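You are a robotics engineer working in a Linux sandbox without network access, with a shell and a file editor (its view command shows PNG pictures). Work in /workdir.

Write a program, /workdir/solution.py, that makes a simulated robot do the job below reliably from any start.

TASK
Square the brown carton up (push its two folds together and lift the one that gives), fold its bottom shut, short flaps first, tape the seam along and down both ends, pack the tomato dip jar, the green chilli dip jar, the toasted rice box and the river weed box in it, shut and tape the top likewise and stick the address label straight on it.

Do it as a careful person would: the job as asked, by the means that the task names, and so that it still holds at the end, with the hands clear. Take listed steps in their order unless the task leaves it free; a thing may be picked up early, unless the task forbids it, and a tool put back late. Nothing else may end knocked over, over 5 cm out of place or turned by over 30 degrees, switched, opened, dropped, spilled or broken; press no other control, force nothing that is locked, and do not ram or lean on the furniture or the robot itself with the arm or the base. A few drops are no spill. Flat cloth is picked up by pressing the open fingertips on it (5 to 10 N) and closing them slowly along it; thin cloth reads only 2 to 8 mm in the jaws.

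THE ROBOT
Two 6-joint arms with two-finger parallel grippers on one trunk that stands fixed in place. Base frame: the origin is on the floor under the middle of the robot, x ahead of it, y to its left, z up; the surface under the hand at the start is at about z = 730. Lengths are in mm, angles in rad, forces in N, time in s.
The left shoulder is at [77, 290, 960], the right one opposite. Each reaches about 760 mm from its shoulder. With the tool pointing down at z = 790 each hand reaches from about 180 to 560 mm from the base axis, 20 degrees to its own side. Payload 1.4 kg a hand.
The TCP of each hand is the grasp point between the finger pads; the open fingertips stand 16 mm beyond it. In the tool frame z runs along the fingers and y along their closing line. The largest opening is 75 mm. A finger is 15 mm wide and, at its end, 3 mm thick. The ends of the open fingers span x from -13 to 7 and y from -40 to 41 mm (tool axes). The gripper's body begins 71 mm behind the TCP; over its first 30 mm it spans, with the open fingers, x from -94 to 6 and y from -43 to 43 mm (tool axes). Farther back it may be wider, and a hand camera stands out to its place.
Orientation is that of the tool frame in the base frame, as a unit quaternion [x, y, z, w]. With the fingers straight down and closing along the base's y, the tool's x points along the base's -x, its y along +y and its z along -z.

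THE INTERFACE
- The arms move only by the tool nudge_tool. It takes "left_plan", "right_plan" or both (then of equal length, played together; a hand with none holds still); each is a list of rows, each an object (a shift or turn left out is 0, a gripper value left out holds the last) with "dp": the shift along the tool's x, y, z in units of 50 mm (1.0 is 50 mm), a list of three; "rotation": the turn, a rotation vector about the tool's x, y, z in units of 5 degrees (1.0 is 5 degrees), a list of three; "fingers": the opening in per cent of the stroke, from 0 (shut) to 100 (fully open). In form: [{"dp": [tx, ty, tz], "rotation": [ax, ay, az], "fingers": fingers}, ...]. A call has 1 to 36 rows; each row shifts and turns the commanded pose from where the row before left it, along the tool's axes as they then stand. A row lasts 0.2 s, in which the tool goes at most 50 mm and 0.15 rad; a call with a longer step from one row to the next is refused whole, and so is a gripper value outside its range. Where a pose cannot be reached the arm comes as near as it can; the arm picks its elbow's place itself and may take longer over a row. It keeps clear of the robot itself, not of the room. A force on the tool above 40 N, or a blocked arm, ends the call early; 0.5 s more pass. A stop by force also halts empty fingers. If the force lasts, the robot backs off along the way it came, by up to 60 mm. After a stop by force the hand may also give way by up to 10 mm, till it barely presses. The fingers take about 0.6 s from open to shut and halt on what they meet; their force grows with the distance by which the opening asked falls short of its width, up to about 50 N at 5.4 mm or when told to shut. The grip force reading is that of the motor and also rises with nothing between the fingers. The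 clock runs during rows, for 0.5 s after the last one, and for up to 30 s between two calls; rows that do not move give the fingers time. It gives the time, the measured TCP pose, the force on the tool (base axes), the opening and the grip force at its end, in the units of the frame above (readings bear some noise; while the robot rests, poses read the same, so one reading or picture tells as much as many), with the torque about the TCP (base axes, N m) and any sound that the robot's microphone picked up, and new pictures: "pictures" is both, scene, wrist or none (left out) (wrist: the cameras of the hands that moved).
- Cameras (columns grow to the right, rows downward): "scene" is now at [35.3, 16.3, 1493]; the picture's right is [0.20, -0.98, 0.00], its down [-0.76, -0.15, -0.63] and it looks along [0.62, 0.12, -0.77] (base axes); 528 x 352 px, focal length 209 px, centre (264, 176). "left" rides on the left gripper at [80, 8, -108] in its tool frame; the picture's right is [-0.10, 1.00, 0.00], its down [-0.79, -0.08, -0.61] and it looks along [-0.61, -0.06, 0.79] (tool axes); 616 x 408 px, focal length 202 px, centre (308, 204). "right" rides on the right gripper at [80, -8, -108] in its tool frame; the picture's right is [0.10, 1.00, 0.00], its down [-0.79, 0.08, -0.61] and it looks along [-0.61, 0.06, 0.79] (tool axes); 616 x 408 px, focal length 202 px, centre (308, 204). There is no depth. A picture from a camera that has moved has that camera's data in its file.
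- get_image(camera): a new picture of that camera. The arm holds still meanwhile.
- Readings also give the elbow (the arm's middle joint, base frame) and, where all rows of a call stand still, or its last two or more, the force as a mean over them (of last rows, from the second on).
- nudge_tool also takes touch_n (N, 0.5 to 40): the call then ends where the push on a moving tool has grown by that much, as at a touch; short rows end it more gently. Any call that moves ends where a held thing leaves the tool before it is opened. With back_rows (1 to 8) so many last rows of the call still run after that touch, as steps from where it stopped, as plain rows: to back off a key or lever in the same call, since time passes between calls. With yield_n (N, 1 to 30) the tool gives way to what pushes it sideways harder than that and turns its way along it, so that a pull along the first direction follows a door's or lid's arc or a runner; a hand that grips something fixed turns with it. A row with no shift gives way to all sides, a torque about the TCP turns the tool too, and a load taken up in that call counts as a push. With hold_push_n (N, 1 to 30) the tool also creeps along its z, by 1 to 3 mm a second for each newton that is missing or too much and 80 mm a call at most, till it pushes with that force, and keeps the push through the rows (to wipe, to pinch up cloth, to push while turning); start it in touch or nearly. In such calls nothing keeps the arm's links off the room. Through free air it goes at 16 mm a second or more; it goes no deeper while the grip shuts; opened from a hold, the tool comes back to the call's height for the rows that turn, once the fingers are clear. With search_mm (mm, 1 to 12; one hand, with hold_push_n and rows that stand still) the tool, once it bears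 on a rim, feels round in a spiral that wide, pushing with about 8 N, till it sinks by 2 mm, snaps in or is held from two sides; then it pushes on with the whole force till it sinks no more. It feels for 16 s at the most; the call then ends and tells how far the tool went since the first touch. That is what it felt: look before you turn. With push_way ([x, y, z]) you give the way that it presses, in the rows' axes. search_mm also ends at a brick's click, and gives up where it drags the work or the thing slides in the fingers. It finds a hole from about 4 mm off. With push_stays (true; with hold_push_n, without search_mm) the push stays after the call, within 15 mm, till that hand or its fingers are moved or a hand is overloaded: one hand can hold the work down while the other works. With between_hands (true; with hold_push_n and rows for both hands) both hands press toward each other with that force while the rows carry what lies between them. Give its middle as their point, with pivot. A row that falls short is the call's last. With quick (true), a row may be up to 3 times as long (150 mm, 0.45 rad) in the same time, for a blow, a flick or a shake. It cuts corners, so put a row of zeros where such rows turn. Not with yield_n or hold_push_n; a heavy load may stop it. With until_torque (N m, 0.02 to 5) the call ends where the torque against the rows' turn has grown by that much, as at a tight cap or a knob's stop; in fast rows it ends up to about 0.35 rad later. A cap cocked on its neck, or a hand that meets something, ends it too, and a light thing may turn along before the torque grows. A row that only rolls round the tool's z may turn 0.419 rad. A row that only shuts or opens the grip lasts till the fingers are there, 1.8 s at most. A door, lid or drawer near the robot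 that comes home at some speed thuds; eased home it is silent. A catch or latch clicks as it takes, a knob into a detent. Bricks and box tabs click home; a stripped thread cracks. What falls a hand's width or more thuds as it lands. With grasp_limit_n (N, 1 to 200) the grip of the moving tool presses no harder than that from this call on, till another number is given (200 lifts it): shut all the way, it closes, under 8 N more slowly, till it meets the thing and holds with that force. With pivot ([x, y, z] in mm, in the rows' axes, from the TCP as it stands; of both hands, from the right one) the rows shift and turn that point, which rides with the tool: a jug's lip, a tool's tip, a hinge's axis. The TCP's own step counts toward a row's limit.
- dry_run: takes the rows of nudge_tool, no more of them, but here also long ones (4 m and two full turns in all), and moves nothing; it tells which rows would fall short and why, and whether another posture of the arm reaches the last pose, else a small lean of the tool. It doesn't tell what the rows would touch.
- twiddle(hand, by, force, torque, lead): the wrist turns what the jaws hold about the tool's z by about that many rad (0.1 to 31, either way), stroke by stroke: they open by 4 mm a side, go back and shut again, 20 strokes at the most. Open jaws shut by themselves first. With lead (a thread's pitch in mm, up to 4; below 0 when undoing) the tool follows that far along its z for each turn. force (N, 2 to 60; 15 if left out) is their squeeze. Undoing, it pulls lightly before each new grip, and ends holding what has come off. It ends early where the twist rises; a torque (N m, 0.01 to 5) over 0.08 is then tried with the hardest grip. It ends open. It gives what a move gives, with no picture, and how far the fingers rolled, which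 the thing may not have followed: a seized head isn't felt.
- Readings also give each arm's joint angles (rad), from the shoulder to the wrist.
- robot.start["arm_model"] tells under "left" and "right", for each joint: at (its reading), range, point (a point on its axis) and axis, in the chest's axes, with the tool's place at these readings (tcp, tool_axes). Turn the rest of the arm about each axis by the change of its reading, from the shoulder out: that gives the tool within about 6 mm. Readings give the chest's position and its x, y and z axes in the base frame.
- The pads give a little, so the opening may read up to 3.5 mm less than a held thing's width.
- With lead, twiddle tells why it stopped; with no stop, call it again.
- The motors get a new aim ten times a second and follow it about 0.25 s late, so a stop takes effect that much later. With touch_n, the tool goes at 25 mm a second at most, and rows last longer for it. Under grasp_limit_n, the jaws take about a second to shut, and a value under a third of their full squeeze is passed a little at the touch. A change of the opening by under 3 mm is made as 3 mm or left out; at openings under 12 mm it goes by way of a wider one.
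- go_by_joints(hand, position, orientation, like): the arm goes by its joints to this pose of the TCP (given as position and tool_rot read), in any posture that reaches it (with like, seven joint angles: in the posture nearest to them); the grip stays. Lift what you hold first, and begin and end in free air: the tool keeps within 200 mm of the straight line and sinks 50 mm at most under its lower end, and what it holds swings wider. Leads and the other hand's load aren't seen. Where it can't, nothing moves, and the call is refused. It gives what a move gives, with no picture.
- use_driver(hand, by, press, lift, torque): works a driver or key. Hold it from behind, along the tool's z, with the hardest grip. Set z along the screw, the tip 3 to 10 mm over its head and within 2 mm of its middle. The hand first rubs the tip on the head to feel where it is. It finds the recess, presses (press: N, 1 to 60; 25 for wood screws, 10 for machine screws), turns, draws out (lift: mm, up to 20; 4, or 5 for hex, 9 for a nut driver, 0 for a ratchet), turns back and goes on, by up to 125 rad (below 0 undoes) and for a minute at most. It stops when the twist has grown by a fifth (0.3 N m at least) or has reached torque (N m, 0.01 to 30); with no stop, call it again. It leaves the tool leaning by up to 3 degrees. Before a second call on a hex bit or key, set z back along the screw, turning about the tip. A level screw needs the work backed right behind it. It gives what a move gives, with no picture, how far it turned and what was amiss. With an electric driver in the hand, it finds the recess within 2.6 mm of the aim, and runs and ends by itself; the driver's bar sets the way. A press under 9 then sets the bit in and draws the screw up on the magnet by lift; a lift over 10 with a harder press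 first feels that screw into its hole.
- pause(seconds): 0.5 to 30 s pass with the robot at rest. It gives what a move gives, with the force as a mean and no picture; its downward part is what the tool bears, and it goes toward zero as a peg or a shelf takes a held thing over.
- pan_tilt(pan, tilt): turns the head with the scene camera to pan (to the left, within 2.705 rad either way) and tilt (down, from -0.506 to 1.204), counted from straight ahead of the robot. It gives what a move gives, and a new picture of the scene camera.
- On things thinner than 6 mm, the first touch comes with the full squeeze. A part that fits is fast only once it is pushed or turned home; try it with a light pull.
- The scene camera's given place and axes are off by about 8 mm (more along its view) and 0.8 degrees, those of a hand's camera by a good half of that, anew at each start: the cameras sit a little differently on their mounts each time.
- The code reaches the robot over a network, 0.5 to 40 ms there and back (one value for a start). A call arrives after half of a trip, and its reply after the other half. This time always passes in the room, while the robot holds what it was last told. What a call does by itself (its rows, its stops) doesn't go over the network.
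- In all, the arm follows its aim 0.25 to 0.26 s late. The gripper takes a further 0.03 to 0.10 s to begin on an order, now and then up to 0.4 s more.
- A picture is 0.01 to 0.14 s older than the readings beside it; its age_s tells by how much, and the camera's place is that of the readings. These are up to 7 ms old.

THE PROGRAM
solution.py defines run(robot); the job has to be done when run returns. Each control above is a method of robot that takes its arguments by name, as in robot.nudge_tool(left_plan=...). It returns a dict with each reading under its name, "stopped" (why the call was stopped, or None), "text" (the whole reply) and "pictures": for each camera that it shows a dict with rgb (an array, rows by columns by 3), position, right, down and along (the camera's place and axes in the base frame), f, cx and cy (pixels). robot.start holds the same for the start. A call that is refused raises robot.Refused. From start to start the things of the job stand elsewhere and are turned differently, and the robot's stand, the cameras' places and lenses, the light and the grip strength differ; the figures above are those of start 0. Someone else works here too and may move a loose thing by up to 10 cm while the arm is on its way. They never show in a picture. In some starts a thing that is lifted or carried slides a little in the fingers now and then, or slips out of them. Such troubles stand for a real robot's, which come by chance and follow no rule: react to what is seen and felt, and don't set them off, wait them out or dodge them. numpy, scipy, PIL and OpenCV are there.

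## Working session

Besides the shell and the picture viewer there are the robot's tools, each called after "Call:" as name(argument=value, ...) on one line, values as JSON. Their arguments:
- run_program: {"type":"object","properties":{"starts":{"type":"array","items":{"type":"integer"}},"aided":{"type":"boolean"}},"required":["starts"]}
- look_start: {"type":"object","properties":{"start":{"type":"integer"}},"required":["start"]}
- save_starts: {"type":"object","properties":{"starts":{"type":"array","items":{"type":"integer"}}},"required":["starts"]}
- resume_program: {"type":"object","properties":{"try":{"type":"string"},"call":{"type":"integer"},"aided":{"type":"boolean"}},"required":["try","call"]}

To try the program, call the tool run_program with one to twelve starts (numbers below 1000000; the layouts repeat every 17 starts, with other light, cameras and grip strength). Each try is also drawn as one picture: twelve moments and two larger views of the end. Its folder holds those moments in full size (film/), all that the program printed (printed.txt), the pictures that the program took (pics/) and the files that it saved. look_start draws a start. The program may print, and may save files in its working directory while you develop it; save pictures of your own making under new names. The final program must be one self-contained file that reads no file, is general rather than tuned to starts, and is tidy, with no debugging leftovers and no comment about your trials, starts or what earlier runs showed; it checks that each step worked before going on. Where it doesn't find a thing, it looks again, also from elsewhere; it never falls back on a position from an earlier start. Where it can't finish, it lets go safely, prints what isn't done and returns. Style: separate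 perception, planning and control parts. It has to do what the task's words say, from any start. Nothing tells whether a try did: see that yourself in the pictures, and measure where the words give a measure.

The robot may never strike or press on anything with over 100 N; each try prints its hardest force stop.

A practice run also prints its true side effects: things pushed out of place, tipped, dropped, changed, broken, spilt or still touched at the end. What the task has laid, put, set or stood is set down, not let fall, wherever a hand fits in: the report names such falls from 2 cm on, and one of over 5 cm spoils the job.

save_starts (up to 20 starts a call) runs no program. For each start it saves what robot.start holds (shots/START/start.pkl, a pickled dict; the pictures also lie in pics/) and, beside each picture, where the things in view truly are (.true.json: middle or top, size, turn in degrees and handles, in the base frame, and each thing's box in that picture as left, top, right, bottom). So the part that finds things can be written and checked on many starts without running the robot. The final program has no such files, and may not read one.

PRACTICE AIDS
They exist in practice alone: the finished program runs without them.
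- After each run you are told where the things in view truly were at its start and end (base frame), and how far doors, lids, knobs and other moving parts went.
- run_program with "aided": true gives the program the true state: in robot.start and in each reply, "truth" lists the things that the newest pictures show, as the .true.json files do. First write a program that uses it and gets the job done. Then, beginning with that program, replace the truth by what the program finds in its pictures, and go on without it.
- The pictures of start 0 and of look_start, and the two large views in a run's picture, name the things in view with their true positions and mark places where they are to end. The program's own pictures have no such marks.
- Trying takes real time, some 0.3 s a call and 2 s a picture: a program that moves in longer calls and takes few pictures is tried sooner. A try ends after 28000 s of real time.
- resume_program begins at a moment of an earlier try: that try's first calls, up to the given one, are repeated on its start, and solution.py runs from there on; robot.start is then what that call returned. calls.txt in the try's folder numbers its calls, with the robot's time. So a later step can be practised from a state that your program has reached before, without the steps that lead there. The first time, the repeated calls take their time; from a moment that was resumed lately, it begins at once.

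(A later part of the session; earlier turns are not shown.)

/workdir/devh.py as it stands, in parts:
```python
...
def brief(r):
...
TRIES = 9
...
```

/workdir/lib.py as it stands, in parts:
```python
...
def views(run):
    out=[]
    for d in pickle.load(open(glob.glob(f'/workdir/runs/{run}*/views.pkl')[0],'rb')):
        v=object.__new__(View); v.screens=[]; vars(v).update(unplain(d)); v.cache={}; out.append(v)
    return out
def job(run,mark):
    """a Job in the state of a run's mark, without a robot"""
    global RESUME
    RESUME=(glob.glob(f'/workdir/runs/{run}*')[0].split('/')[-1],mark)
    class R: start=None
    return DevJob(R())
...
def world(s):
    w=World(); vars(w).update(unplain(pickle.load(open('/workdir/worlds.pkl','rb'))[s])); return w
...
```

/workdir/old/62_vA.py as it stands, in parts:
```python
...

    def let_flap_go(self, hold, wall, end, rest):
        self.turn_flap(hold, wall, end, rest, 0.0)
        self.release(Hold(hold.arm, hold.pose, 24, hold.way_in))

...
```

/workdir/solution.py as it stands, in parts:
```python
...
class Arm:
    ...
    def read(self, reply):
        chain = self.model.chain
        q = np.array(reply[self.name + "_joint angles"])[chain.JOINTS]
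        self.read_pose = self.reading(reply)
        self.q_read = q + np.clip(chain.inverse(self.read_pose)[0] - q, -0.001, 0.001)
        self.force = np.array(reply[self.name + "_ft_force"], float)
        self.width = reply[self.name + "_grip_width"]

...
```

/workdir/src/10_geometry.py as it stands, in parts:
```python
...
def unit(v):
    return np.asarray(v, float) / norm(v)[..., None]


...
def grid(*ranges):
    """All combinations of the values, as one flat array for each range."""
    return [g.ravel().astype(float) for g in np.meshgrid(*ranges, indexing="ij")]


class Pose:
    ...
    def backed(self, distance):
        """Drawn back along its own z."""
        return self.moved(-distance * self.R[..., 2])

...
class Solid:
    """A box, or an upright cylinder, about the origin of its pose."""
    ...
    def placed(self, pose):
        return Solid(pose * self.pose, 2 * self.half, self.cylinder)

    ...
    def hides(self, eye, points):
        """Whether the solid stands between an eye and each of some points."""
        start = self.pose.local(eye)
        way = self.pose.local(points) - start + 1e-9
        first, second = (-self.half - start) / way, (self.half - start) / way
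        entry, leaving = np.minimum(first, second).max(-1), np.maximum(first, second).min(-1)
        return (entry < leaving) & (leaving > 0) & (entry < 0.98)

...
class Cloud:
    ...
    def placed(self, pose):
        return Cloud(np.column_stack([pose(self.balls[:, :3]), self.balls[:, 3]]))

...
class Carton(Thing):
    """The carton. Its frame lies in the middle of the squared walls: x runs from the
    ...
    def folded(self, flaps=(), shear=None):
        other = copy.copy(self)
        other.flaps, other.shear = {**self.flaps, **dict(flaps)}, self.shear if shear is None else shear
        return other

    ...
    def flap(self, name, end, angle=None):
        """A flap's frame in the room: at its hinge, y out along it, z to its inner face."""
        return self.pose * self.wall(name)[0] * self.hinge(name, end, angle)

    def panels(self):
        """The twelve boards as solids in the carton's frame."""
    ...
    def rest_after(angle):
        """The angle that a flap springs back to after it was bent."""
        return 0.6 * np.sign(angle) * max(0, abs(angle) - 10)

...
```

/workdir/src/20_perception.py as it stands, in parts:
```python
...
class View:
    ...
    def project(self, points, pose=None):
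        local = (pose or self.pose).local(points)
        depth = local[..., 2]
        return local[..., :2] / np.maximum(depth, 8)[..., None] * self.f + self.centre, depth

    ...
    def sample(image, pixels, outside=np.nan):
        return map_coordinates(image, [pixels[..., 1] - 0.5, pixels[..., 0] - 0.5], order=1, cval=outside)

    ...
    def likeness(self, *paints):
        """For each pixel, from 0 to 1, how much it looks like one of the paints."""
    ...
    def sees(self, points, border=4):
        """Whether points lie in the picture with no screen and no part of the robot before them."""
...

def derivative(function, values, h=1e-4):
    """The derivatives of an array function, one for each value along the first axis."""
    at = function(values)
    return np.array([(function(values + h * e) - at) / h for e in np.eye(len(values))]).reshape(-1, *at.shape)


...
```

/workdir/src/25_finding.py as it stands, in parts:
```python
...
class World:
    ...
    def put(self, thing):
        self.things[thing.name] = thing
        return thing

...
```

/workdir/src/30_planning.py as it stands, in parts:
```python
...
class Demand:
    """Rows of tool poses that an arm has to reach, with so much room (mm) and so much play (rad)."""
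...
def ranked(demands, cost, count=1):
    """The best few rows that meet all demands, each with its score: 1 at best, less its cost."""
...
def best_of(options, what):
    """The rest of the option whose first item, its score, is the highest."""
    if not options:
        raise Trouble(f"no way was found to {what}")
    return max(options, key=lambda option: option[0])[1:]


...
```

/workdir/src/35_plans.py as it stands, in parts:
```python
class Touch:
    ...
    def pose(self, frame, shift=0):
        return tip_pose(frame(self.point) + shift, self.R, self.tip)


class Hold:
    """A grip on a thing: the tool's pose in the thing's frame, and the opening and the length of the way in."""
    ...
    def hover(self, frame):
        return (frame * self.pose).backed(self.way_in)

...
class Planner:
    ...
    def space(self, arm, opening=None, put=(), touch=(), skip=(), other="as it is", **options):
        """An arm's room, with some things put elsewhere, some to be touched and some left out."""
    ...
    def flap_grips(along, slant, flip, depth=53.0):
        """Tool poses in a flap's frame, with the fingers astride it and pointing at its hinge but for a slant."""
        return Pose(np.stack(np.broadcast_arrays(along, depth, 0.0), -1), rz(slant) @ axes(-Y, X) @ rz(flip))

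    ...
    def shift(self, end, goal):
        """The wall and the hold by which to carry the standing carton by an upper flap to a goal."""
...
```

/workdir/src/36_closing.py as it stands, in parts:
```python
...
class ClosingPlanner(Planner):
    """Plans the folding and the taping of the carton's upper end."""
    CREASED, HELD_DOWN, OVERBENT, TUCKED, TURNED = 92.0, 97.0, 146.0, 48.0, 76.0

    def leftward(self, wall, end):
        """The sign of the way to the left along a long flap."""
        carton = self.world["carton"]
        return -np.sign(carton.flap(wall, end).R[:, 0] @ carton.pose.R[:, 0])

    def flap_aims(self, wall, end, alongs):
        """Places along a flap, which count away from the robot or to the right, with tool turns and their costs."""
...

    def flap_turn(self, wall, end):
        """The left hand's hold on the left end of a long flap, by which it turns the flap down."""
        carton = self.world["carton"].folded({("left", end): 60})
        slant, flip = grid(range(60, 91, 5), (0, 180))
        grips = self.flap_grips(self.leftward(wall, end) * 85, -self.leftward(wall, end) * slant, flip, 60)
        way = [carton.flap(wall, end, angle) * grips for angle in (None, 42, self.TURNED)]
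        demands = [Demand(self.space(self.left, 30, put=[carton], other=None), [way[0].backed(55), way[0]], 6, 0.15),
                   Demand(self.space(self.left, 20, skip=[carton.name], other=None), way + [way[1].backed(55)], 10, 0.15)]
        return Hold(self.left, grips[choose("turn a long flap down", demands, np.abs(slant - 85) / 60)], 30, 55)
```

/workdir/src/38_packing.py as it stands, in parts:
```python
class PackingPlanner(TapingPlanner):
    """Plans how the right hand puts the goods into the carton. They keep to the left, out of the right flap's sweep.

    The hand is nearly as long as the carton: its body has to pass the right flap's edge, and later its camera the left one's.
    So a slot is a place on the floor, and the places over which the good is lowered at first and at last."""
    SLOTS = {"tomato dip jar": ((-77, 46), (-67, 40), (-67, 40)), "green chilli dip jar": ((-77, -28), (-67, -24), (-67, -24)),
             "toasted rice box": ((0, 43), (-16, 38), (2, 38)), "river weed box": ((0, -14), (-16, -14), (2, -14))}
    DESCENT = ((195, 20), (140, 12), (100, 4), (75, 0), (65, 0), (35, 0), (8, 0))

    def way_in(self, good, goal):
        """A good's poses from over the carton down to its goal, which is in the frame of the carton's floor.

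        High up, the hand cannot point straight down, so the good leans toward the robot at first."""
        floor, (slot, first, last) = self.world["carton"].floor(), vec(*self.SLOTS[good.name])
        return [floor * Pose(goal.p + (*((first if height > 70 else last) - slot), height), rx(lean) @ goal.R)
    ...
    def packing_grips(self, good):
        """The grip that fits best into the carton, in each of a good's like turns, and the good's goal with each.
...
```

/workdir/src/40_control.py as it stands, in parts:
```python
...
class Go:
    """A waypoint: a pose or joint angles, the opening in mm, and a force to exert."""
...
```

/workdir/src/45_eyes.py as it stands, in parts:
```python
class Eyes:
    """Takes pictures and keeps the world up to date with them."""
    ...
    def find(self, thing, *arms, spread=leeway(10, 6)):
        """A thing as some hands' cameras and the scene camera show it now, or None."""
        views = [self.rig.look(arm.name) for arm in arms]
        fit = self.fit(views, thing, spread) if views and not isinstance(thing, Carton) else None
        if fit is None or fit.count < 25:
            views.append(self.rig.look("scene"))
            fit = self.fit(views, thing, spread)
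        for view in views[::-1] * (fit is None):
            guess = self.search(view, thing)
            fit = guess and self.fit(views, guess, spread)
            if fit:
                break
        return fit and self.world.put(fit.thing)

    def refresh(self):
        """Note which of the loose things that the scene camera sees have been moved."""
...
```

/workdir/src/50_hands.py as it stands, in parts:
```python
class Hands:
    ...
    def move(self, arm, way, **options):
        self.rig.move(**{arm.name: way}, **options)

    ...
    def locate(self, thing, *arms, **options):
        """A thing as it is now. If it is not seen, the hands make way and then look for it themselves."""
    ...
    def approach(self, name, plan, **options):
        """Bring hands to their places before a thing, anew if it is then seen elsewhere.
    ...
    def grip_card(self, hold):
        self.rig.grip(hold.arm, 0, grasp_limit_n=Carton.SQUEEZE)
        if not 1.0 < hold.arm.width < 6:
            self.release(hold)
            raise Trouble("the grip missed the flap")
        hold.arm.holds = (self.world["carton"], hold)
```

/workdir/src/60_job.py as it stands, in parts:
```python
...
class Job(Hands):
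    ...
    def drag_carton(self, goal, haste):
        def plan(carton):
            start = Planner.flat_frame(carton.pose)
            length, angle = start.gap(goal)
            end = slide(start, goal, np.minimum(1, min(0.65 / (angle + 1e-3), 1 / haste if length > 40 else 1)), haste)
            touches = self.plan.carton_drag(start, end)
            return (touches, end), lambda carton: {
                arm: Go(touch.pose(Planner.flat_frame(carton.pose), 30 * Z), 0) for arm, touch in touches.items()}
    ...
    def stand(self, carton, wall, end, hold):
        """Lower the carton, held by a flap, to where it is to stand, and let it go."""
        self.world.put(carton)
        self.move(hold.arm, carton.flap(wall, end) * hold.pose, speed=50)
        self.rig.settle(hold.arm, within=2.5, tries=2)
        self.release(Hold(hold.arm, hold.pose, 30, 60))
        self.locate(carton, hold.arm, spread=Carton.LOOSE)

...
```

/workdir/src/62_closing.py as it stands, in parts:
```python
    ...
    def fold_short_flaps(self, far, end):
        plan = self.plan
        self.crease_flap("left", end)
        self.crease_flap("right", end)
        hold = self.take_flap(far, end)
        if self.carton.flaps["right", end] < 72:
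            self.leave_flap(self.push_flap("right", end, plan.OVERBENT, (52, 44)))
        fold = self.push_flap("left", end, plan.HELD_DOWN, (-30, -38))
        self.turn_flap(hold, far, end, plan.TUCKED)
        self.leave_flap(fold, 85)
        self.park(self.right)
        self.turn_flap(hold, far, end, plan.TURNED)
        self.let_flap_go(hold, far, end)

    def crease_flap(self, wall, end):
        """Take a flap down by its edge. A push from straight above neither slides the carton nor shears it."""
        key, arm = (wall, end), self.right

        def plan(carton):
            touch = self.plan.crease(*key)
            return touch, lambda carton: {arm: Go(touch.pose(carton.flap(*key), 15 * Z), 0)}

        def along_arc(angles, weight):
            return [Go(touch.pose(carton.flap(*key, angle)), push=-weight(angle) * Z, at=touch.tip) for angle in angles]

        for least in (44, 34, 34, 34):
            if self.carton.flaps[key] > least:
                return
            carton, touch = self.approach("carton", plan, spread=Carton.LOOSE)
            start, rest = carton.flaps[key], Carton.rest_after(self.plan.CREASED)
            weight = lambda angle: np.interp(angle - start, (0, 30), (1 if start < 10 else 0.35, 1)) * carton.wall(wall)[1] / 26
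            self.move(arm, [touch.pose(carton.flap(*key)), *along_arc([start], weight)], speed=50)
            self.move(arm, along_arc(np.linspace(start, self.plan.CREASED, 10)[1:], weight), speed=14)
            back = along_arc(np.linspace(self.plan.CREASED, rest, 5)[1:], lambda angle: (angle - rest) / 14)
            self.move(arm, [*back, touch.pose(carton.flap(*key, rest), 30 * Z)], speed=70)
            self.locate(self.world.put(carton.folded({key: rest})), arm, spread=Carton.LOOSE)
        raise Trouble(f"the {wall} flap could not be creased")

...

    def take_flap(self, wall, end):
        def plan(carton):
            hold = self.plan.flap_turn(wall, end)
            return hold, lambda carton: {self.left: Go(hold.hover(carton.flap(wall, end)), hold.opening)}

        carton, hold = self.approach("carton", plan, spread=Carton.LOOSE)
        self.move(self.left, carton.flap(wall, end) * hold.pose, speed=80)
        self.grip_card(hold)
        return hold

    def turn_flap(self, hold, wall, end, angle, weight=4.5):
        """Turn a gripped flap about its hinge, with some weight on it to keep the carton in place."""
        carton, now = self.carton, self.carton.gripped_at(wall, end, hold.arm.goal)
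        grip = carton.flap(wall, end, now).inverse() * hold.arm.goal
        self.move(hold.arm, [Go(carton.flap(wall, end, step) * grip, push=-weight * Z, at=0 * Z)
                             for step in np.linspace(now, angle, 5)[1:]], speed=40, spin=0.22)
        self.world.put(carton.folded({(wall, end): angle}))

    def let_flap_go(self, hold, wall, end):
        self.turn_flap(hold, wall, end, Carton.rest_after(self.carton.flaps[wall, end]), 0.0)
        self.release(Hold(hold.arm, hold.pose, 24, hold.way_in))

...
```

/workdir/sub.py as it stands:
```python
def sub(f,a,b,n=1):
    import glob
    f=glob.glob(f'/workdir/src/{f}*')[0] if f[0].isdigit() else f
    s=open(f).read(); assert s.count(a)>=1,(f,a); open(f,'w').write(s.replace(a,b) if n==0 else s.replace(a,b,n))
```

```bash
cd /workdir && cat src/30_planning.py | grep -v '^$'; grep -n "def " src/35_plans.py
```

```text
# ======================================================================
# Planning
# ======================================================================
def hand_balls(opening):
    """Balls (x, y, z, radius) that fill the gripper, in the tool's frame; fingertips first."""
    balls = []
    for z, xs, out, radius in ((13, (-9, 2), 1.5, 3), (4, (-14, -6, 2), 1.5, 4), (-10, (-25, -12, 0), 2, 6),
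                               (-28, (-44, -24, -3), 5, 9), (-55, (-80, -57, -33, -8), 11, 14)):
        balls += [(x, side * (opening / 2 + out), z, radius) for side in (1, -1) for x in xs]
    balls += [(x, y, -84, 16) for x in (-80, -56, -32, -8) for y in (-29, 0, 29)]
    balls += [(-44, 0, z, 31) for z in (-115, -140, -170)]
    balls += [(x, 0, -118, 10) for x in (0, 25, 50)] + [(86, 0, -116, 24)]
    return np.array(balls, float)
TIP_BALLS, FINGER_BALLS = 10, 22
ARM_RADII = vec(34, 44, 36, 36, 38, 40, 58, 42, 42)
def body_balls(model, q, opening, held=None):
    """Centres and radii of the balls that fill an arm and what it holds."""
    tool, points, directions = model.links(q)
    hand = hand_balls(opening)
    hand = hand if held is None else np.vstack([hand, held])
    centres = tool.p[..., None, :] + hand[:, :3] @ np.swapaxes(tool.R, -1, -2)
    shoulder, elbow, wrist, swivel = np.moveaxis(points[..., 1:5, :], -2, 0)
    arm = [swivel - 68 * model.chain.side * directions[..., 4, :]]
    arm += [wrist + (elbow - wrist) * part for part in (0, 0.2, 0.4, 0.6, 0.8, 1)]
    arm += [elbow + (shoulder - elbow) * part for part in (0.3, 0.6)]
    return np.concatenate([centres, np.stack(arm, -2)], -2), np.concatenate([hand[:, 3], ARM_RADII])
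def joined(balls):
    """Rows of sets of balls as one set."""
    centres, radii = balls
    return centres.reshape(-1, 3), np.tile(radii, len(centres))
def distance_to(solids, centres, radii):
    """The least distance of each set of balls from some solids."""
    least = np.full(centres.shape[:-2], 200.0)
    low, high = centres.min(tuple(range(centres.ndim - 1))), centres.max(tuple(range(centres.ndim - 1)))
    for solid in solids:
        reach = np.abs(solid.pose.R) @ solid.half + 120
        if (solid.pose.p + reach > low).all() and (solid.pose.p - reach < high).all():
            least = np.minimum(least, (solid.distance(centres) - radii).min(-1))
    return least
def distance_between(first, second):
    """The least distance between two sets of balls."""
    (a, a_radii), (b, b_radii) = first, second
    squares = (a ** 2).sum(-1)[..., None] + (b ** 2).sum(-1)[..., None, :] - 2 * a @ np.swapaxes(b, -1, -2)
    return (np.sqrt(np.maximum(squares, 0)) - a_radii[:, None] - b_radii).min((-1, -2))
class Space:
    """The room as one arm finds it.
    The whole arm keeps off the solids, and off the balls of the other arm. The first
    few balls of the fingers, and what the hand holds, may touch what is near."""
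    BODY = [Solid(Pose((-20, 0, 868)), (390, 1000, 56)), Solid(Pose((0, 0, 1200)), (80, 80, 620), True)]
    def __init__(self, model, opening, solids, near=(), other=None, held=None, free_balls=TIP_BALLS):
        self.model, self.opening, self.other, self.held = model, opening, other, held
        self.solids, self.near, self.free_balls = [*self.BODY, *solids], list(near), free_balls
    def balls(self, q):
        return body_balls(self.model, q, self.opening, self.held)
    def clearance(self, q):
        centres, radii = self.balls(q)
        least = distance_to(self.solids, centres, radii)
        if self.near:
            rest = np.r_[self.free_balls:len(hand_balls(0)), -len(ARM_RADII):0]
            least = np.minimum(least, distance_to(self.near, centres[..., rest, :], radii[rest]))
        if self.other is not None:
            least = np.minimum(least, distance_between((centres, radii), self.other) - 10)
        return least
    def passable(self, a, b, floor):
        count = 2 + int(np.abs((b - a) * vec(500, 500, 400, 260, 200, 110)).sum() / 22)
        q = np.linspace(a, b, count)
        return (self.clearance(q) >= floor(q)).all()
    def route(self, start, goal):
        """Joint waypoints from start to goal through free air, with room to spare if there is any."""
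        try:
            return self.route_with(18.0, start, goal)
        except Trouble:
            return self.route_with(6.0, start, goal)
    def route_with(self, margin, start, goal):
        ends = np.array([start, goal])
        places, slack = self.model.forward(ends), np.minimum(self.clearance(ends), margin) - 1.5
        def floor(q):
            length, angle = places.gap(self.model.forward(q)[:, None])
            return np.minimum(margin, (slack + 0.1 * (length + 100 * angle)).min(1))
        if self.passable(start, goal, floor):
            return [goal]
        outs, ins = self.escapes(start, floor), self.escapes(goal, floor)
        ways = sorted(([start, a, b, goal] for a in outs for b in ins), key=lambda way: norm(np.diff(way, axis=0)).sum())
        for way in ways:
            if self.passable(way[1], way[2], floor):
                return self.shortened(way, floor)
        way = self.grow_trees(*[max(side, key=lambda q: self.clearance(q)) for side in (outs, ins)], floor)
        return self.shortened([start, *way, goal], floor)
    def escapes(self, q, floor):
        """A posture itself, and those that are freely reached from it by backing and rising."""
        pose = self.model.forward(q)
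        back, up = vec((0, 60, 40, 0, 60, 0), (70, 0, 70, 140, 140, 220))
        joints, margin = self.model.inverse(pose.backed(back[:, None]).moved(up[:, None] * Z))
        return [q] + [other for other in joints[margin > 0.03] if self.passable(q, other, floor)]
    def grow_trees(self, start, goal, floor):
        trees, random = [([start], [None]), ([goal], [None])], np.random.default_rng(0)
        low = np.maximum(np.minimum(start, goal) - 0.9, self.model.chain.low + 0.1)
        high = np.minimum(np.maximum(start, goal) + 0.9, self.model.chain.high - 0.1)
        def extend(tree, target, step):
            nodes, parents = tree
            i = int(np.argmin(norm(np.array(nodes) - target)))
            q = nodes[i] + (target - nodes[i]) * min(1, step / (norm(target - nodes[i]) + 1e-9))
            if not self.passable(nodes[i], q, floor):
                return False
            nodes.append(q)
            parents.append(i)
            return True
        def branch(tree):
            i, way = len(tree[0]) - 1, []
            while i is not None:
                way.append(tree[0][i])
                i = tree[1][i]
            return way
        for n in range(600):
            one, other = trees[n % 2], trees[1 - n % 2]
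            target = random.uniform(low, high)
            if n % 4 < 2:
                target = np.clip(random.normal(one[0][random.integers(len(one[0]))], 0.25), low, high)
            if extend(one, target, 0.4) and extend(other, one[0][-1], 9):
                return branch(trees[0])[::-1] + branch(trees[1])[1:]
        raise Trouble("no free way for the arm was found")
    def shortened(self, way, floor):
        short, i = [], 0
        while i < len(way) - 1:
            i = next(j for j in range(len(way) - 1, i, -1) if j == i + 1 or self.passable(way[i], way[j], floor))
            short.append(way[i])
        return short
class Demand:
    """Rows of tool poses that an arm has to reach, with so much room (mm) and so much play (rad)."""
    def __init__(self, space, poses, room=15.0, play=0.25):
        self.space, self.room = space, room
        self.q, margin = space.model.inverse(Pose.stack(poses, 1))
        self.suppleness = np.minimum(margin.min(1) / play, 1)
        self.suppleness[np.abs(np.diff(self.q, axis=1)).max((1, 2), initial=0) > 2.0] = -1
    def roominess(self, rows):
        return self.space.clearance(self.q[rows]).min(1) / self.room
    def merits(self):
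        """How well each row is met: 1 at best, and not above 0 if it is not."""
        merit, reached = self.suppleness.copy(), np.nonzero(self.suppleness > 0)[0]
        for rows in np.split(reached, range(0, len(reached), 200))[1:]:
            merit[rows] = np.minimum(merit[rows], self.roominess(rows))
        return merit
def ranked(demands, cost, count=1):
    """The best few rows that meet all demands, each with its score: 1 at best, less its cost."""
    merit = np.min([demand.suppleness for demand in demands], 0)
    cost = np.broadcast_to(cost, merit.shape)
    order = np.nonzero((merit > 0) & np.isfinite(cost))[0]
    order, best = order[np.argsort((cost - merit)[order], kind="stable")], []
    for first in range(0, len(order), 60):
        rows = order[first:first + 60]
        if len(best) == count and (merit - cost)[rows[0]] <= best[-1][1]:
            break
        for demand in demands:
            if len(rows):
                merit[rows] = np.minimum(merit[rows], demand.roominess(rows))
                rows = rows[merit[rows] > 0]
        best = sorted(best + list(zip(rows, (merit - cost)[rows])), key=lambda pair: -pair[1])[:count]
    return best
def best_of(options, what):
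    """The rest of the option whose first item, its score, is the highest."""
    if not options:
        raise Trouble(f"no way was found to {what}")
    return max(options, key=lambda option: option[0])[1:]
def choose(what, demands, cost):
    return best_of([(score, row) for row, score in ranked(demands, cost)], what)[0]
6:    def __init__(self, point, R, tip):
9:    def pose(self, frame, shift=0):
16:    def __init__(self, arm, pose, opening, way_in):
19:    def hover(self, frame):
22:    def settled(self, part):
29:def aims(arm, point, pitches, swings=range(-45, 46, 15), rolls=range(-120, 121, 20)):
35:def slipperiness(R, way):
41:def slide(start, goal, part, haste=1.0):
51:    def __init__(self, world, left, right):
54:    def other(self, arm):
57:    def space(self, arm, opening=None, put=(), touch=(), skip=(), other="as it is", **options):
66:    def retreat(self, arm):
73:    def lookouts(self, arm, point, count, distances, room, side=None):
91:    def press(self, arm, point, frames, space):
101:    def work_place(self):
114:    def place_of(carton):
117:    def work_room(self, place):
123:    def far_room(place):
128:    def flat_frame(carton_pose):
137:    def fold_tool(frame, side, pitch, x, z, height=None):
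147:    def squaring_room(self):
156:    def swept_room(start, goal, haste):
161:    def fold_demands(self, frames, pitches, skip):
167:    def flap_room(frame):
171:    def fold_pitches(self, frame):
181:    def squaring_place(self):
206:    def carton_drag(self, start, goal):
229:    def flap_grips(along, slant, flip, depth=53.0):
234:    def upending(carton, goal, part):
241:    def stopovers(self, place):
250:    def upend(self, end, place):
277:    def tipping(self, carton):
288:    def pinch(self, at, frames):
305:    def shift(self, end, goal):
323:    def good_grips(good):
335:    def openings(good):
339:    def pick_demand(self, good, arm, poses, opening):
343:    def picks(self, good, arm, count):
353:    def free_spots(self, good, rooms, better_not):
365:    def move_away(self, good, rooms, better_not=()):
369:    def carry(self, good, spots, costs):
380:    def pulls(self, packet):
```

```bash
cd /workdir && sed -n 1,100p src/35_plans.py | grep -v '^$'; sed -n 226,322p src/35_plans.py | grep -v '^$'
```

```text
class Touch:
    """A fingertip on a point of a thing. The point is in the thing's frame, the tool's R in the room's."""
    def __init__(self, point, R, tip):
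        self.point, self.R, self.tip = point, R, tip
    def pose(self, frame, shift=0):
        return tip_pose(frame(self.point) + shift, self.R, self.tip)
class Hold:
    """A grip on a thing: the tool's pose in the thing's frame, and the opening and the length of the way in."""
    def __init__(self, arm, pose, opening, way_in):
        self.arm, self.pose, self.opening, self.way_in = arm, pose, opening, way_in
    def hover(self, frame):
        return (frame * self.pose).backed(self.way_in)
    def settled(self, part):
        """The grip after the thing has turned some part of the way to lie flush between the pads."""
        closing = self.pose.R[:, 1]
        turn = cross(closing, unit(closing * (1, 1, 0)))
        return Pose(self.pose.p, exp_rot(part * turn) @ self.pose.R)
def aims(arm, point, pitches, swings=range(-45, 46, 15), rolls=range(-120, 121, 20)):
    """Orientations of a tool near a point, counted from the plane that the arm works in."""
    pitch, swing, roll = grid(pitches, swings, rolls)
    return down(heading(point - arm.model.chain.base), pitch) @ rx(swing) @ rz(roll)
def slipperiness(R, way):
    """A cost for pushing along a way with so much lean that the fingers' smooth edges touch, and not their pads."""
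    x, _, z = np.moveaxis(apply(np.swapaxes(R, -1, -2), way), -1, 0)
    return 4 * np.maximum(0, -0.05 - x) + 6 * np.maximum(0, x - z + 0.3)
def slide(start, goal, part, haste=1.0):
    """Poses part of the way along the table from a start to goals. Haste lets the shift outrun the turn."""
    turn = wrap(heading(goal.R[..., 0]) - heading(start.R[:, 0]))
    return Pose(start.p + (goal.p - start.p) * np.minimum(1, part * haste)[..., None], rz(part * turn) @ start.R)
class Planner:
    """Chooses places for things, and ways for the hands that are within reach and free."""
    PARKS = {"left": Pose((230, 430, 1000), down(20, 20)), "right": Pose((130, -560, 1000), down(-70, 20))}
    def __init__(self, world, left, right):
        self.world, self.left, self.right = world, left, right
    def other(self, arm):
        return self.left if arm is self.right else self.right
    def space(self, arm, opening=None, put=(), touch=(), skip=(), other="as it is", **options):
        """An arm's room, with some things put elsewhere, some to be touched and some left out."""
        things = {**self.world.things, **{thing.name: thing for thing in put}}
        left_out = [*skip, *[thing.name for thing in touch]]
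        return Space(arm.model, arm.opening if opening is None else opening,
                     [solid for name, thing in things.items() if name not in left_out for solid in thing.solids()],
                     [solid for thing in touch for solid in thing.solids()],
                     self.other(arm).balls() if isinstance(other, str) else other, arm.held, **options)
    def retreat(self, arm):
        """The pose to which a hand best draws back from whatever it may be touching."""
        back, up = grid((0, 40, 80), (0, 40, 80, 140))
        ends, space = arm.goal.backed(back[:, None]).moved(up[:, None] * Z), self.space(arm)
        q, margin = arm.model.inverse(Pose.stack([arm.goal.moved(part * (ends.p - arm.goal.p)) for part in (0.2, 0.5, 1)], 1))
        return ends[np.argmax(np.minimum(space.clearance(q), 25).sum(1) - (back + up) / 50 - 1000 * (margin.min(1) < 0))]
    def lookouts(self, arm, point, count, distances, room, side=None):
        """Postures from which a hand's camera sees a point, if need be from one side, as unlike each other as can be."""
        random, n = np.random.default_rng(0), 1500 + 400 * count
        slant = np.column_stack([random.uniform(-1.3, 0.4, n), random.uniform(-1.3, 1.3, n), np.ones(n)])
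        slant = slant if side is None else side + Z + random.uniform(-0.8, 0.8, (n, 1)) * cross(side, Z)
        eye = point + unit(slant) * random.uniform(*distances, (n, 1))
        R = axes(point - eye, vec(1, 0.01, 0.02)) @ rz(random.uniform(0, 360, n)) @ rx(-random.uniform(10, 28, n))
        R = R if side is None else R @ ry(random.uniform(-30, 30, n))
        demand = Demand(self.space(arm), [Pose(eye, R) * arm.model.mount().inverse()], room, 0.15)
        q = demand.q[demand.merits() >= 1, 0]
        if not len(q):
            raise Trouble("no place to look from was found")
        weights = vec(1.5, 1.5, 1.5, 1, 1, 0.6)
        picks = [np.argmin(norm((q - (arm.q_goal if count == 1 else q.mean(0))) * weights))]
        while len(picks) < count:
            picks.append(np.argmax(norm((q[:, None] - q[picks]) * weights).min(1)))
        return list(q[picks])
    def press(self, arm, point, frames, space):
        """A shut fingertip that presses down on a point of a thing, in each of the thing's frames."""
        R = aims(arm, frames[0](point), range(0, 81, 10))
        touch = Touch(point, R, foremost(R, -Z))
        poses = [touch.pose(frames[0], 30 * Z)] + [touch.pose(frame) for frame in frames]
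        cost = 0.8 * (1 + R[:, 2, 2]) + slipperiness(R, -Z)
        return [(Touch(point, R[row], touch.tip[row]), score) for row, score in ranked([Demand(space, poses, 10)], cost)]
    # ---------------------------------------------------------------- places for the carton
    # ---------------------------------------------------------------- holding the carton by a flap
    @staticmethod
    def flap_grips(along, slant, flip, depth=53.0):
        """Tool poses in a flap's frame, with the fingers astride it and pointing at its hinge but for a slant."""
        return Pose(np.stack(np.broadcast_arrays(along, depth, 0.0), -1), rz(slant) @ axes(-Y, X) @ rz(flip))
    @staticmethod
    def upending(carton, goal, part):
        """The carton on its way from lying to standing, with its lowest edge just clear of the table."""
        pose = carton.pose.towards(goal, part)
        ends = [carton.HALF[1] if carton.flaps["front", end] > 45 else 123.5 for end in Carton.ENDS]
        lowest = pose(np.column_stack(grid((-108, 108), (-ends[0], ends[1]), (-78, 78))))[:, 2].min()
        return pose.moved((TABLE + min(25, 100 * part) - lowest) * Z)
    def stopovers(self, place):
        """Free places for the standing carton round the work place, the nearest first."""
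        x, y, yaw = grid(range(-80, 41, 40), (-60, -25, 0, 25, 60), (0, 25, 50))
        places = Pose(place.p + np.column_stack([x, y, 0 * x]), rz(yaw) @ place.R)
        foot = places[:, None](np.column_stack(grid((-108, -54, 0, 54, 108), (-78, 0, 78), (20,))))
        room = np.minimum(distance(self.world.solids("table", "carton"), foot) - 10, self.world.table.inset(foot) - 2).min(1)
        order = np.argsort(np.hypot(x, y) + 2 * yaw)
        return [places[i] for i in order if room[i] > 0]
    def upend(self, end, place):
        """How a hand takes the lying carton by its upper long flap to stand it with that end up.
        Returns the wall, the hold in the flap's frame, the flap's bend at the start, and the goal."""
        carton, options = self.world["carton"], []
        wall = max(("front", "back"), key=lambda name: carton.flap(name, end, 0).p[2])
        along, slant, flip, bend = grid(range(-45, 46, 15), range(-70, 71, 10), (0, 180), (-12, -20, -28, -35, -45, -55))
        bend, grips = np.minimum(bend, carton.flaps[wall, end]), self.flap_grips(along, slant, flip)
        entry = Pose((carton.flap(wall, end) * grips).p, (carton.flap(wall, end, bend) * grips).R)
        for arm in (self.left, self.right):
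            demand = Demand(self.space(arm, 70, other=None), [entry.backed(back) for back in (55, 25, 0)], 8, 0.15)
            cost = np.interp(-bend, (0, 35, 55), (0, 0.23, 1.2)) + np.abs(along) / 300 + np.abs(slant) / 500
            found = ranked([demand], cost, 120)
            rows, merit = np.array([row for row, _ in found], int), np.array([score for _, score in found])
            for k, stop in enumerate(self.stopovers(place)[:30] * bool(found)):
                goal = carton.standing(stop, end)
                way = [carton.at(self.upending(carton, goal, part)).flap(wall, end, bend[rows] * max(0, 1 - 3 * part))
                       * grips[rows] for part in (0, 0.17, 0.33, 0.67, 1)]
                final = carton.at(goal).flap(wall, end, 0) * grips[rows]
                demand = Demand(self.space(arm, 26, skip=[carton.name], other=None), way + [final, final.backed(60)], 12, 0.15)
                options += [(score - 0.3 * (k > 0) - k / 200, Hold(arm, grips[rows[i]], 70, 55), bend[rows[i]], goal)
                            for i, score in ranked([demand], -merit)]
        return (wall, *best_of(options, "stand the carton up"))
    PINCH, PINCH_AT = 5.0, vec(0, -21, -38)
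    TIPPING = ((0, 0, 0), (20, 5, 0), (39, 10, 0), (50, 0, 10), (50, 25, 0), (58, 55, 0), (66, 80, 0), (78, 95, 0), (90, 100, -3))
    def tipping(self, carton):
        """The poses through which the upturned carton goes from standing to lying on its far wall.
        It turns between two fingertips: first by its weight, as it is lifted, and then on its far edge, as it is lowered.
        A step is its angle, the fingertips' way from the robot, and its height over the table."""
        angle, away, height = vec(*self.TIPPING).T
        R, place = carton.pose.R @ rx(-angle), self.place_of(carton)
        depth = apply(R, self.PINCH_AT - (0, 123.5, Carton.HALF[2]))[:, 2]
        axis = carton.pose(self.PINCH_AT) * (1, 1, 0) + np.outer(away, place.R[:, 1]) + np.outer(TABLE + depth + height, Z)
        return Pose(axis, R) * Pose(-self.PINCH_AT)
    def pinch(self, at, frames):
        """A fingertip of each hand on an end wall of the carton, which goes through some poses."""
        carton, touches, half = self.world["carton"], {}, len(frames.p) // 2
        for arm, side in ((self.right, 1), (self.left, -1)):
            point, way = at + side * Carton.HALF[0] * X, -side * carton.pose.R[:, 0]
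            R = aims(arm, carton.pose(point), range(0, 81, 8), range(-48, 49, 8), range(-120, 121, 10))
            R = R[apply(np.swapaxes(R, 1, 2), way)[:, 0] > 0.08]
            touch = Touch(point, R, foremost(R, way))
            demands = [Demand(self.space(arm, 0, touch=[carton.at(frames[i])], other=None),
                              [touch.pose(frames[i], back * side * frames[i].R[:, 0]) for back in (0, 35 * (i <= 0))], 8, 0.2)
                       for i in (0, half // 2, half, 3 * half // 2, -1)]
            leading = [arm.model.leading(touch.pose(frames[i]), self.PINCH * way, touch.tip) for i in (0, half, -1)]
            demands.append(Demand(Space(arm.model, 0, []), leading, 5, 0.08))
            row = choose("pinch the carton", demands, leading[0].gap(touch.pose(frames[0]))[0] / 200 + slipperiness(R, way))
            touches[arm] = Touch(point, R[row], touch.tip[row])
        return touches
    def shift(self, end, goal):
        """The wall and the hold by which to carry the standing carton by an upper flap to a goal."""
        carton, options = self.world["carton"], []
        along, slant, flip = grid((-30, 0, 30), range(-70, 71, 10), (0, 180))
        grips = self.flap_grips(along, slant, flip)
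        for wall in Carton.HINGE:
            way = [carton.at(carton.pose.towards(goal, part)).flap(wall, end) * grips for part in (0, 0.5, 1)]
            for arm in (self.left, self.right) * bool(abs(carton.flaps[wall, end]) < 25):
                demands = [Demand(self.space(arm, 40, other=None), [way[0].backed(55), way[0]], 8),
                           Demand(self.space(arm, 40, skip=[carton.name], other=None),
                                  [pose.moved(20 * Z) for pose in way] + [way[-1].backed(55)])]
                options += [(score - 0.1 * (wall in ("left", "right")), wall, Hold(arm, grips[row], 40, 55))
                            for row, score in ranked(demands, np.abs(along) / 200 + np.abs(slant) / 500)]
        return best_of(options, "carry the carton")
    # ---------------------------------------------------------------- the goods
    @staticmethod
```

```bash
cd /workdir && cat > /tmp/e.py <<'E'
from sub import sub
sub('20', '''def derivative(function''', '''def flap_showing(views, carton, key, angles):
    """For a flap at each of some angles, the part of it that stands out from the rest and shows card, less the part that does not."""
    x, y = grid(np.linspace(-0.45, 0.45, 9) * carton.wall(key[0])[1], range(8, 75, 9))
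    frames = carton.flap(*key, np.asarray(angles, float))
    points, total = frames[:, None](np.column_stack([x, y, 0 * x])), 0
    rest = [Solid(carton.pose * panel.pose, 2 * panel.half + 3) for other, panel in carton.panels().items() if other != key]
    for view in views:
        free = view.sees(points) & ~np.any([panel.hides(view.pose.p, 3 * points - 2 * view.pose.p) for panel in rest], 0)
        card = 2 * view.sample(view.likeness(*carton.paints), view.project(points)[0], 0.5) - 1
        total += (free * card).mean(1) * np.abs((frames.R[:, :, 2] * unit(frames.p - view.pose.p)).sum(1))
    return total


def derivative(function''')
sub('45', '''        return fit and self.world.put(fit.thing)

    def refresh''', '''        if fit and isinstance(thing, Carton) and (standing := self.standing_flaps(views, fit.thing)):
            fit = self.fit(views, fit.thing.folded(standing), spread) or fit
        return fit and self.world.put(fit.thing)

    @staticmethod
    def standing_flaps(views, carton):
        """The angles of those flaps that were thought to be folded in, but are seen to stand."""
        angles, standing = range(-60, 21, 5), {}
        for key, angle in carton.flaps.items():
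            if angle > 30 and key[1] not in carton.taped:
                thought, *others = flap_showing(views, carton, key, [angle, *angles])
                if max(others) > max(thought, 0) + 0.25:
                    standing[key] = angles[np.argmax(others)]
        return standing

    def refresh''')
sub('36', '''    def flap_turn(self, wall, end):''', '''    def righting(self, wall, end):
        """A hold on a flap that leans outward, by which to bend it back."""
        carton, options = self.world["carton"], []
        along, slant, flip = grid((-40, -20, 0, 20, 40), range(-70, 71, 10), (0, 180))
        grips = self.flap_grips(along, slant, flip, 58)
        way = [carton.flap(wall, end, angle) * grips for angle in (None, 0, self.RIGHTED)]
        for arm in (self.left, self.right):
            demands = [Demand(self.space(arm, 40, other=None), [way[0].backed(45), way[0]], 6, 0.15),
                       Demand(self.space(arm, 0, put=[carton.folded({(wall, end): self.RIGHTED})], other=None), way[2:], 4, 0.15),
                       Demand(self.space(arm, 24, skip=[carton.name], other=None), way + [way[1].backed(45)], 10, 0.15)]
            options += [(score, Hold(arm, grips[row], 40, 45)) for row, score in ranked(demands, np.abs(along) / 200 + np.abs(slant) / 500)]
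        return best_of(options, f"bend the {wall} flap back")[0]

    def flap_turn(self, wall, end):''')
sub('36', '''    CREASED, HELD_DOWN, OVERBENT, TUCKED, TURNED = 92.0, 97.0, 146.0, 48.0, 76.0''', '''    RIGHTED, CREASED, HELD_DOWN, OVERBENT, TUCKED, TURNED = 20.0, 92.0, 97.0, 146.0, 48.0, 76.0''')
sub('62', '''        hold = self.take_flap(far, end)
''', '''        hold = self.take_flap(far, end, plan.flap_turn)
''')
sub('62', '''    def take_flap(self, wall, end):
        def plan(carton):
            hold = self.plan.flap_turn(wall, end)
            return hold, lambda carton: {self.left: Go(hold.hover(carton.flap(wall, end)), hold.opening)}

        carton, hold = self.approach("carton", plan, spread=Carton.LOOSE)
        self.move(self.left, carton.flap(wall, end) * hold.pose, speed=80)
        self.grip_card(hold)
        return hold
''', '''    def take_flap(self, wall, end, choice):
        """Grip a flap with the hold that a choice gives for it."""
        def plan(carton):
            hold = choice(wall, end)
            return hold, lambda carton: {hold.arm: Go(hold.hover(carton.flap(wall, end)), hold.opening)}

        carton, hold = self.approach("carton", plan, spread=Carton.LOOSE)
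        self.move(hold.arm, carton.flap(wall, end) * hold.pose, speed=80)
        self.grip_card(hold)
        return hold

    def right_flap(self, wall, end):
        """Bend back a flap that leans outward."""
        hold = self.take_flap(wall, end, self.plan.righting)
        self.turn_flap(hold, wall, end, self.plan.RIGHTED)
        self.let_flap_go(hold, wall, end, 0)
        self.locate(self.carton, hold.arm, spread=Carton.LOOSE)
''')
sub('62', '''    def let_flap_go(self, hold, wall, end):
        self.turn_flap(hold, wall, end, Carton.rest_after(self.carton.flaps[wall, end]), 0.0)''', '''    def let_flap_go(self, hold, wall, end, rest):
        self.turn_flap(hold, wall, end, rest, 0.0)''')
sub('62', '''        self.let_flap_go(hold, far, end)
''', '''        self.let_flap_go(hold, far, end, Carton.rest_after(plan.TURNED))
''')
sub('62', '''                return
            carton, touch = self.approach("carton", plan, spread=Carton.LOOSE)
            start, rest''', '''                return
            if self.carton.flaps[key] < -13:
                self.right_flap(*key)
            carton, touch = self.approach("carton", plan, spread=Carton.LOOSE)
            start, rest''')
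sub('60', '''        def plan(carton):
            wall, hold = chosen = self.plan.shift(end, goal)
            return chosen, lambda carton: {hold.arm: Go(hold.hover(carton.flap(wall, end)), hold.opening)}
''', '''        def plan(carton):
            wall, hold = chosen = self.plan.shift(end, goal)
            return chosen, lambda carton: {hold.arm: Go(hold.hover(carton.flap(wall, end)), hold.opening)}
''')
sub('38', '''"toasted rice box": ((0, 43), (-16, 38), (2, 38)), "river weed box": ((0, -14), (-16, -14), (2, -14))}''', '''"toasted rice box": ((0, 44), (-16, 39), (2, 40)), "river weed box": ((0, -17), (-16, -17), (2, -17))}''')
E
python /tmp/e.py; python --version; cat > /tmp/s.py <<'E'
from lib import *
j=job('111_start11','weed')
P=j.plan; c=j.carton
for end_c,end in ((c,'top'),(Carton(Carton().standing(j.place,'bottom'),90),'bottom')):
  for w in Carton.HINGE:
    for a in (-20,-40):
        j.world.put(end_c.folded({(x,end):0 for x in Carton.HINGE}).folded({(w,end):a}))
        try: print(end,w,a,brief(P.righting(w,end)))
        except Trouble as e: print(end,w,a,e)
V=[v for v in views('111_start11') if v.n in (945,946)]
cc=c.folded({('right','top'):49,('left','top'):50}); 
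t=time.time(); print(Eyes.standing_flaps(V,cc),time.time()-t)
j=job('111_start11','rice'); P=j.plan
g=j.world['river weed box']
print(P.packing_grips(g)[1][0].p, [ (p.name,p.pose.p) for p in j.world.packed])
E
python - < /tmp/s.py
```

```text
Python 3.13.15
top front -20 no way was found to bend the front flap back
top front -40 no way was found to bend the front flap back
top right -20 no way was found to bend the right flap back
top right -40 no way was found to bend the right flap back
top back -20 no way was found to bend the back flap back
top back -40 no way was found to bend the back flap back
top left -20 no way was found to bend the left flap back
top left -40 no way was found to bend the left flap back
bottom front -20 no way was found to bend the front flap back
bottom front -40 no way was found to bend the front flap back
bottom right -20 no way was found to bend the right flap back
bottom right -40 no way was found to bend the right flap back
bottom back -20 no way was found to bend the back flap back
bottom back -40 no way was found to bend the back flap back
bottom left -20 no way was found to bend the left flap back
bottom left -40 no way was found to bend the left flap back
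{('right', 'top'): -45} 0.021677017211914062
[  0. -17.   0.] [('tomato dip jar', array([-77.,  46.,   0.])), ('green chilli dip jar', array([-77., -28.,   0.])), ('toasted rice box', array([-2.5, 36. ,  0. ]))]
```

```bash
cd /workdir && cat > /tmp/e.py <<'E'
from sub import sub
sub('36', '''            demands = [Demand(self.space(arm, 40, other=None), [way[0].backed(45), way[0]], 6, 0.15),
                       Demand(self.space(arm, 0, put=[carton.folded({(wall, end): self.RIGHTED})], other=None), way[2:], 4, 0.15),
                       Demand(self.space(arm, 24, skip=[carton.name], other=None), way + [way[1].backed(45)], 10, 0.15)]
''', '''            space = self.space(arm, 24, skip=[carton.name], other=None)
            space.solids += [panel.placed(carton.pose) for key, panel in carton.panels().items() if key != (wall, end)]
            demands = [Demand(self.space(arm, 40, other=None), [way[0].backed(45), way[0]], 6, 0.15),
                       Demand(space, way + [way[1].backed(45)], 10, 0.15)]
''')
E
python /tmp/e.py; python - < /tmp/s.py
```

```text
top front -20 Hold(left <[ 0. 58.  0.] x[-64. -77.   0.] z[ 77. -64.   0.]> 40)
top front -40 Hold(left <[ 0. 58.  0.] x[-64. -77.   0.] z[ 77. -64.   0.]> 40)
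top right -20 Hold(right <[ 0. 58.  0.] x[ 77. -64.   0.] z[-64. -77.   0.]> 40)
top right -40 Hold(right <[ 0. 58.  0.] x[ 64. -77.   0.] z[-77. -64.   0.]> 40)
top back -20 Hold(left <[ 0. 58.  0.] x[ 77. -64.   0.] z[-64. -77.   0.]> 40)
top back -40 Hold(left <[ 0. 58.  0.] x[ 77. -64.   0.] z[-64. -77.   0.]> 40)
top left -20 Hold(right <[ 0. 58.  0.] x[-98. -17.   0.] z[ 17. -98.   0.]> 40)
top left -40 Hold(right <[ 0. 58.  0.] x[-98. -17.   0.] z[ 17. -98.   0.]> 40)
bottom front -20 Hold(left <[ 0. 58.  0.] x[ 64. -77.   0.] z[-77. -64.   0.]> 40)
bottom front -40 Hold(left <[ 0. 58.  0.] x[ 64. -77.   0.] z[-77. -64.   0.]> 40)
bottom right -20 Hold(right <[ 0. 58.  0.] x[ 77. -64.   0.] z[-64. -77.   0.]> 40)
bottom right -40 Hold(right <[ 0. 58.  0.] x[ 64. -77.   0.] z[-77. -64.   0.]> 40)
bottom back -20 Hold(left <[ 0. 58.  0.] x[-64. -77.   0.] z[ 77. -64.   0.]> 40)
bottom back -40 Hold(left <[-20.  58.   0.] x[-64. -77.   0.] z[ 77. -64.   0.]> 40)
bottom left -20 Hold(right <[ 0. 58.  0.] x[-94. -34.   0.] z[ 34. -94.   0.]> 40)
bottom left -40 Hold(right <[ 0. 58.  0.] x[-94. -34.   0.] z[ 34. -94.   0.]> 40)
{('right', 'top'): -45} 0.0199887752532959
[  0. -17.   0.] [('tomato dip jar', array([-77.,  46.,   0.])), ('green chilli dip jar', array([-77., -28.,   0.])), ('toasted rice box', array([-2.5, 36. ,  0. ]))]
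```

```bash
cd /workdir && cat > x.py <<'E'
RESUME=('111_start*','weed'); TRIES=2
E
cat src/*.py devh.py x.py > solution.py && python -c "import ast;ast.parse(open('solution.py').read())"
```

```text
(no output)
```

Call:
resume_program(try="111_start11", call=923, aided=true)

```text
start 11: the program ran to its end; ended at 1321 s after 82 calls; force stops 1, the hardest at 40 N; side effects: carton on the floor; ct tomato on the floor; ct chilli on the floor; ct rice on the floor; picture: runs/114_start11/film.png
truly, at the start (base frame, mm): brown carton middle [400.0, -66.0, 732.0], turned -88.0 degrees; tomato dip jar middle [496.0, 73.0, 763.0], turned 179.0 degrees; brown carton inside top [358.0, -68.0, 808.0], turned -88.0 degrees; green chilli dip jar middle [398.0, 101.0, 763.0], turned 28.0 degrees; toasted rice box middle [643.0, -155.0, 750.0], turned -161.0 degrees; river weed box middle [568.0, 162.0, 747.0], turned 66.0 degrees; address label middle [669.0, 131.0, 805.0], turned -85.0 degrees; brown carton back bottom flap middle [319.0, -219.0, 741.0], turned to 0.0 degrees (shut 90.0, open 0.0); brown carton front bottom flap middle [314.0, -69.0, 732.0], turned to 0.0 degrees (shut 90.0, open 0.0); brown carton left bottom flap middle [316.0, -39.0, 738.0], turned to 0.0 degrees (shut 90.0, open 0.0); brown carton back wall middle [405.0, -216.0, 741.0], turned to 178.0 degrees (shut 90.0, open 0.0); brown carton left wall middle [399.0, -36.0, 738.0], turned to 2.0 degrees (shut 90.0, open 0.0); brown carton back top flap middle [492.0, -213.0, 741.0], turned to 0.0 degrees (shut 90.0, open 0.0); black die middle [466.0, 440.0, 742.0], turned -90.0 degrees; brown carton front top flap middle [486.0, -63.0, 732.0], turned to 0.0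 degrees (shut 90.0, open 0.0); brown carton left top flap middle [481.0, -33.0, 738.0], turned to 0.0 degrees (shut 90.0, open 0.0)
truly, at the end (base frame, mm): address label middle [669.0, 131.0, 805.0], turned -85.0 degrees; black die middle [466.0, 440.0, 742.0], turned -90.0 degrees; brass die middle [466.0, 360.0, 742.0], turned -90.0 degrees; copper die middle [466.0, 280.0, 742.0], turned -90.0 degrees; wing nut middle [561.0, 440.0, 740.0], turned -90.0 degrees; wing nut middle [561.0, 365.0, 740.0], turned -90.0 degrees; noodle press base middle [518.0, 630.0, 818.0], turned -90.0 degrees; hand wheel middle [561.0, 280.0, 737.0], turned -90.0 degrees
truly, parts that move: brown carton back bottom flap turns from 90 (shut) to 0 (open) degrees: 0 at the start, -27 to 90.3 on the way, 89.9 at the end; brown carton front bottom flap turns from 90 (shut) to 0 (open) degrees: 0 at the start, -2 to 90.3 on the way, 90 at the end; brown carton left bottom flap turns from 90 (shut) to 0 (open) degrees: 0 at the start, 0 to 103.2 on the way, 89.7 at the end; brown carton back wall turns from 90 (shut) to 0 (open) degrees: 178 at the start, 45 to 178 on the way, 90.1 at the end; brown carton left wall turns from 90 (shut) to 0 (open) degrees: 2 at the start, 2 to 135 on the way, 89.9 at the end; brown carton back top flap turns from 90 (shut) to 0 (open) degrees: 0 at the start, -2.5 to 1.6 on the way, -0.4 at the end; brown carton front top flap turns from 90 (shut) to 0 (open) degrees: 0 at the start, -8.5 to 11.5 on the way, 0.3 at the end; brown carton left top flap turns from 90 (shut) to 0 (open) degrees: 0 at the start, 0 to 97.6 on the way, 47.9 at the end
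Trouble with the step 'fold its top': a move ended early: stopped in row 5 (right hand): the held thing left the tool; the commanded pose is now the measured one
Trouble in getting clear: the carton was not found
[1005] !! fold2 Trouble('the carton was not found') fold_flaps:2862 fold_short_flaps:2869 crease_flap:2896 approach:2478 locate:2462
calls 1005
```

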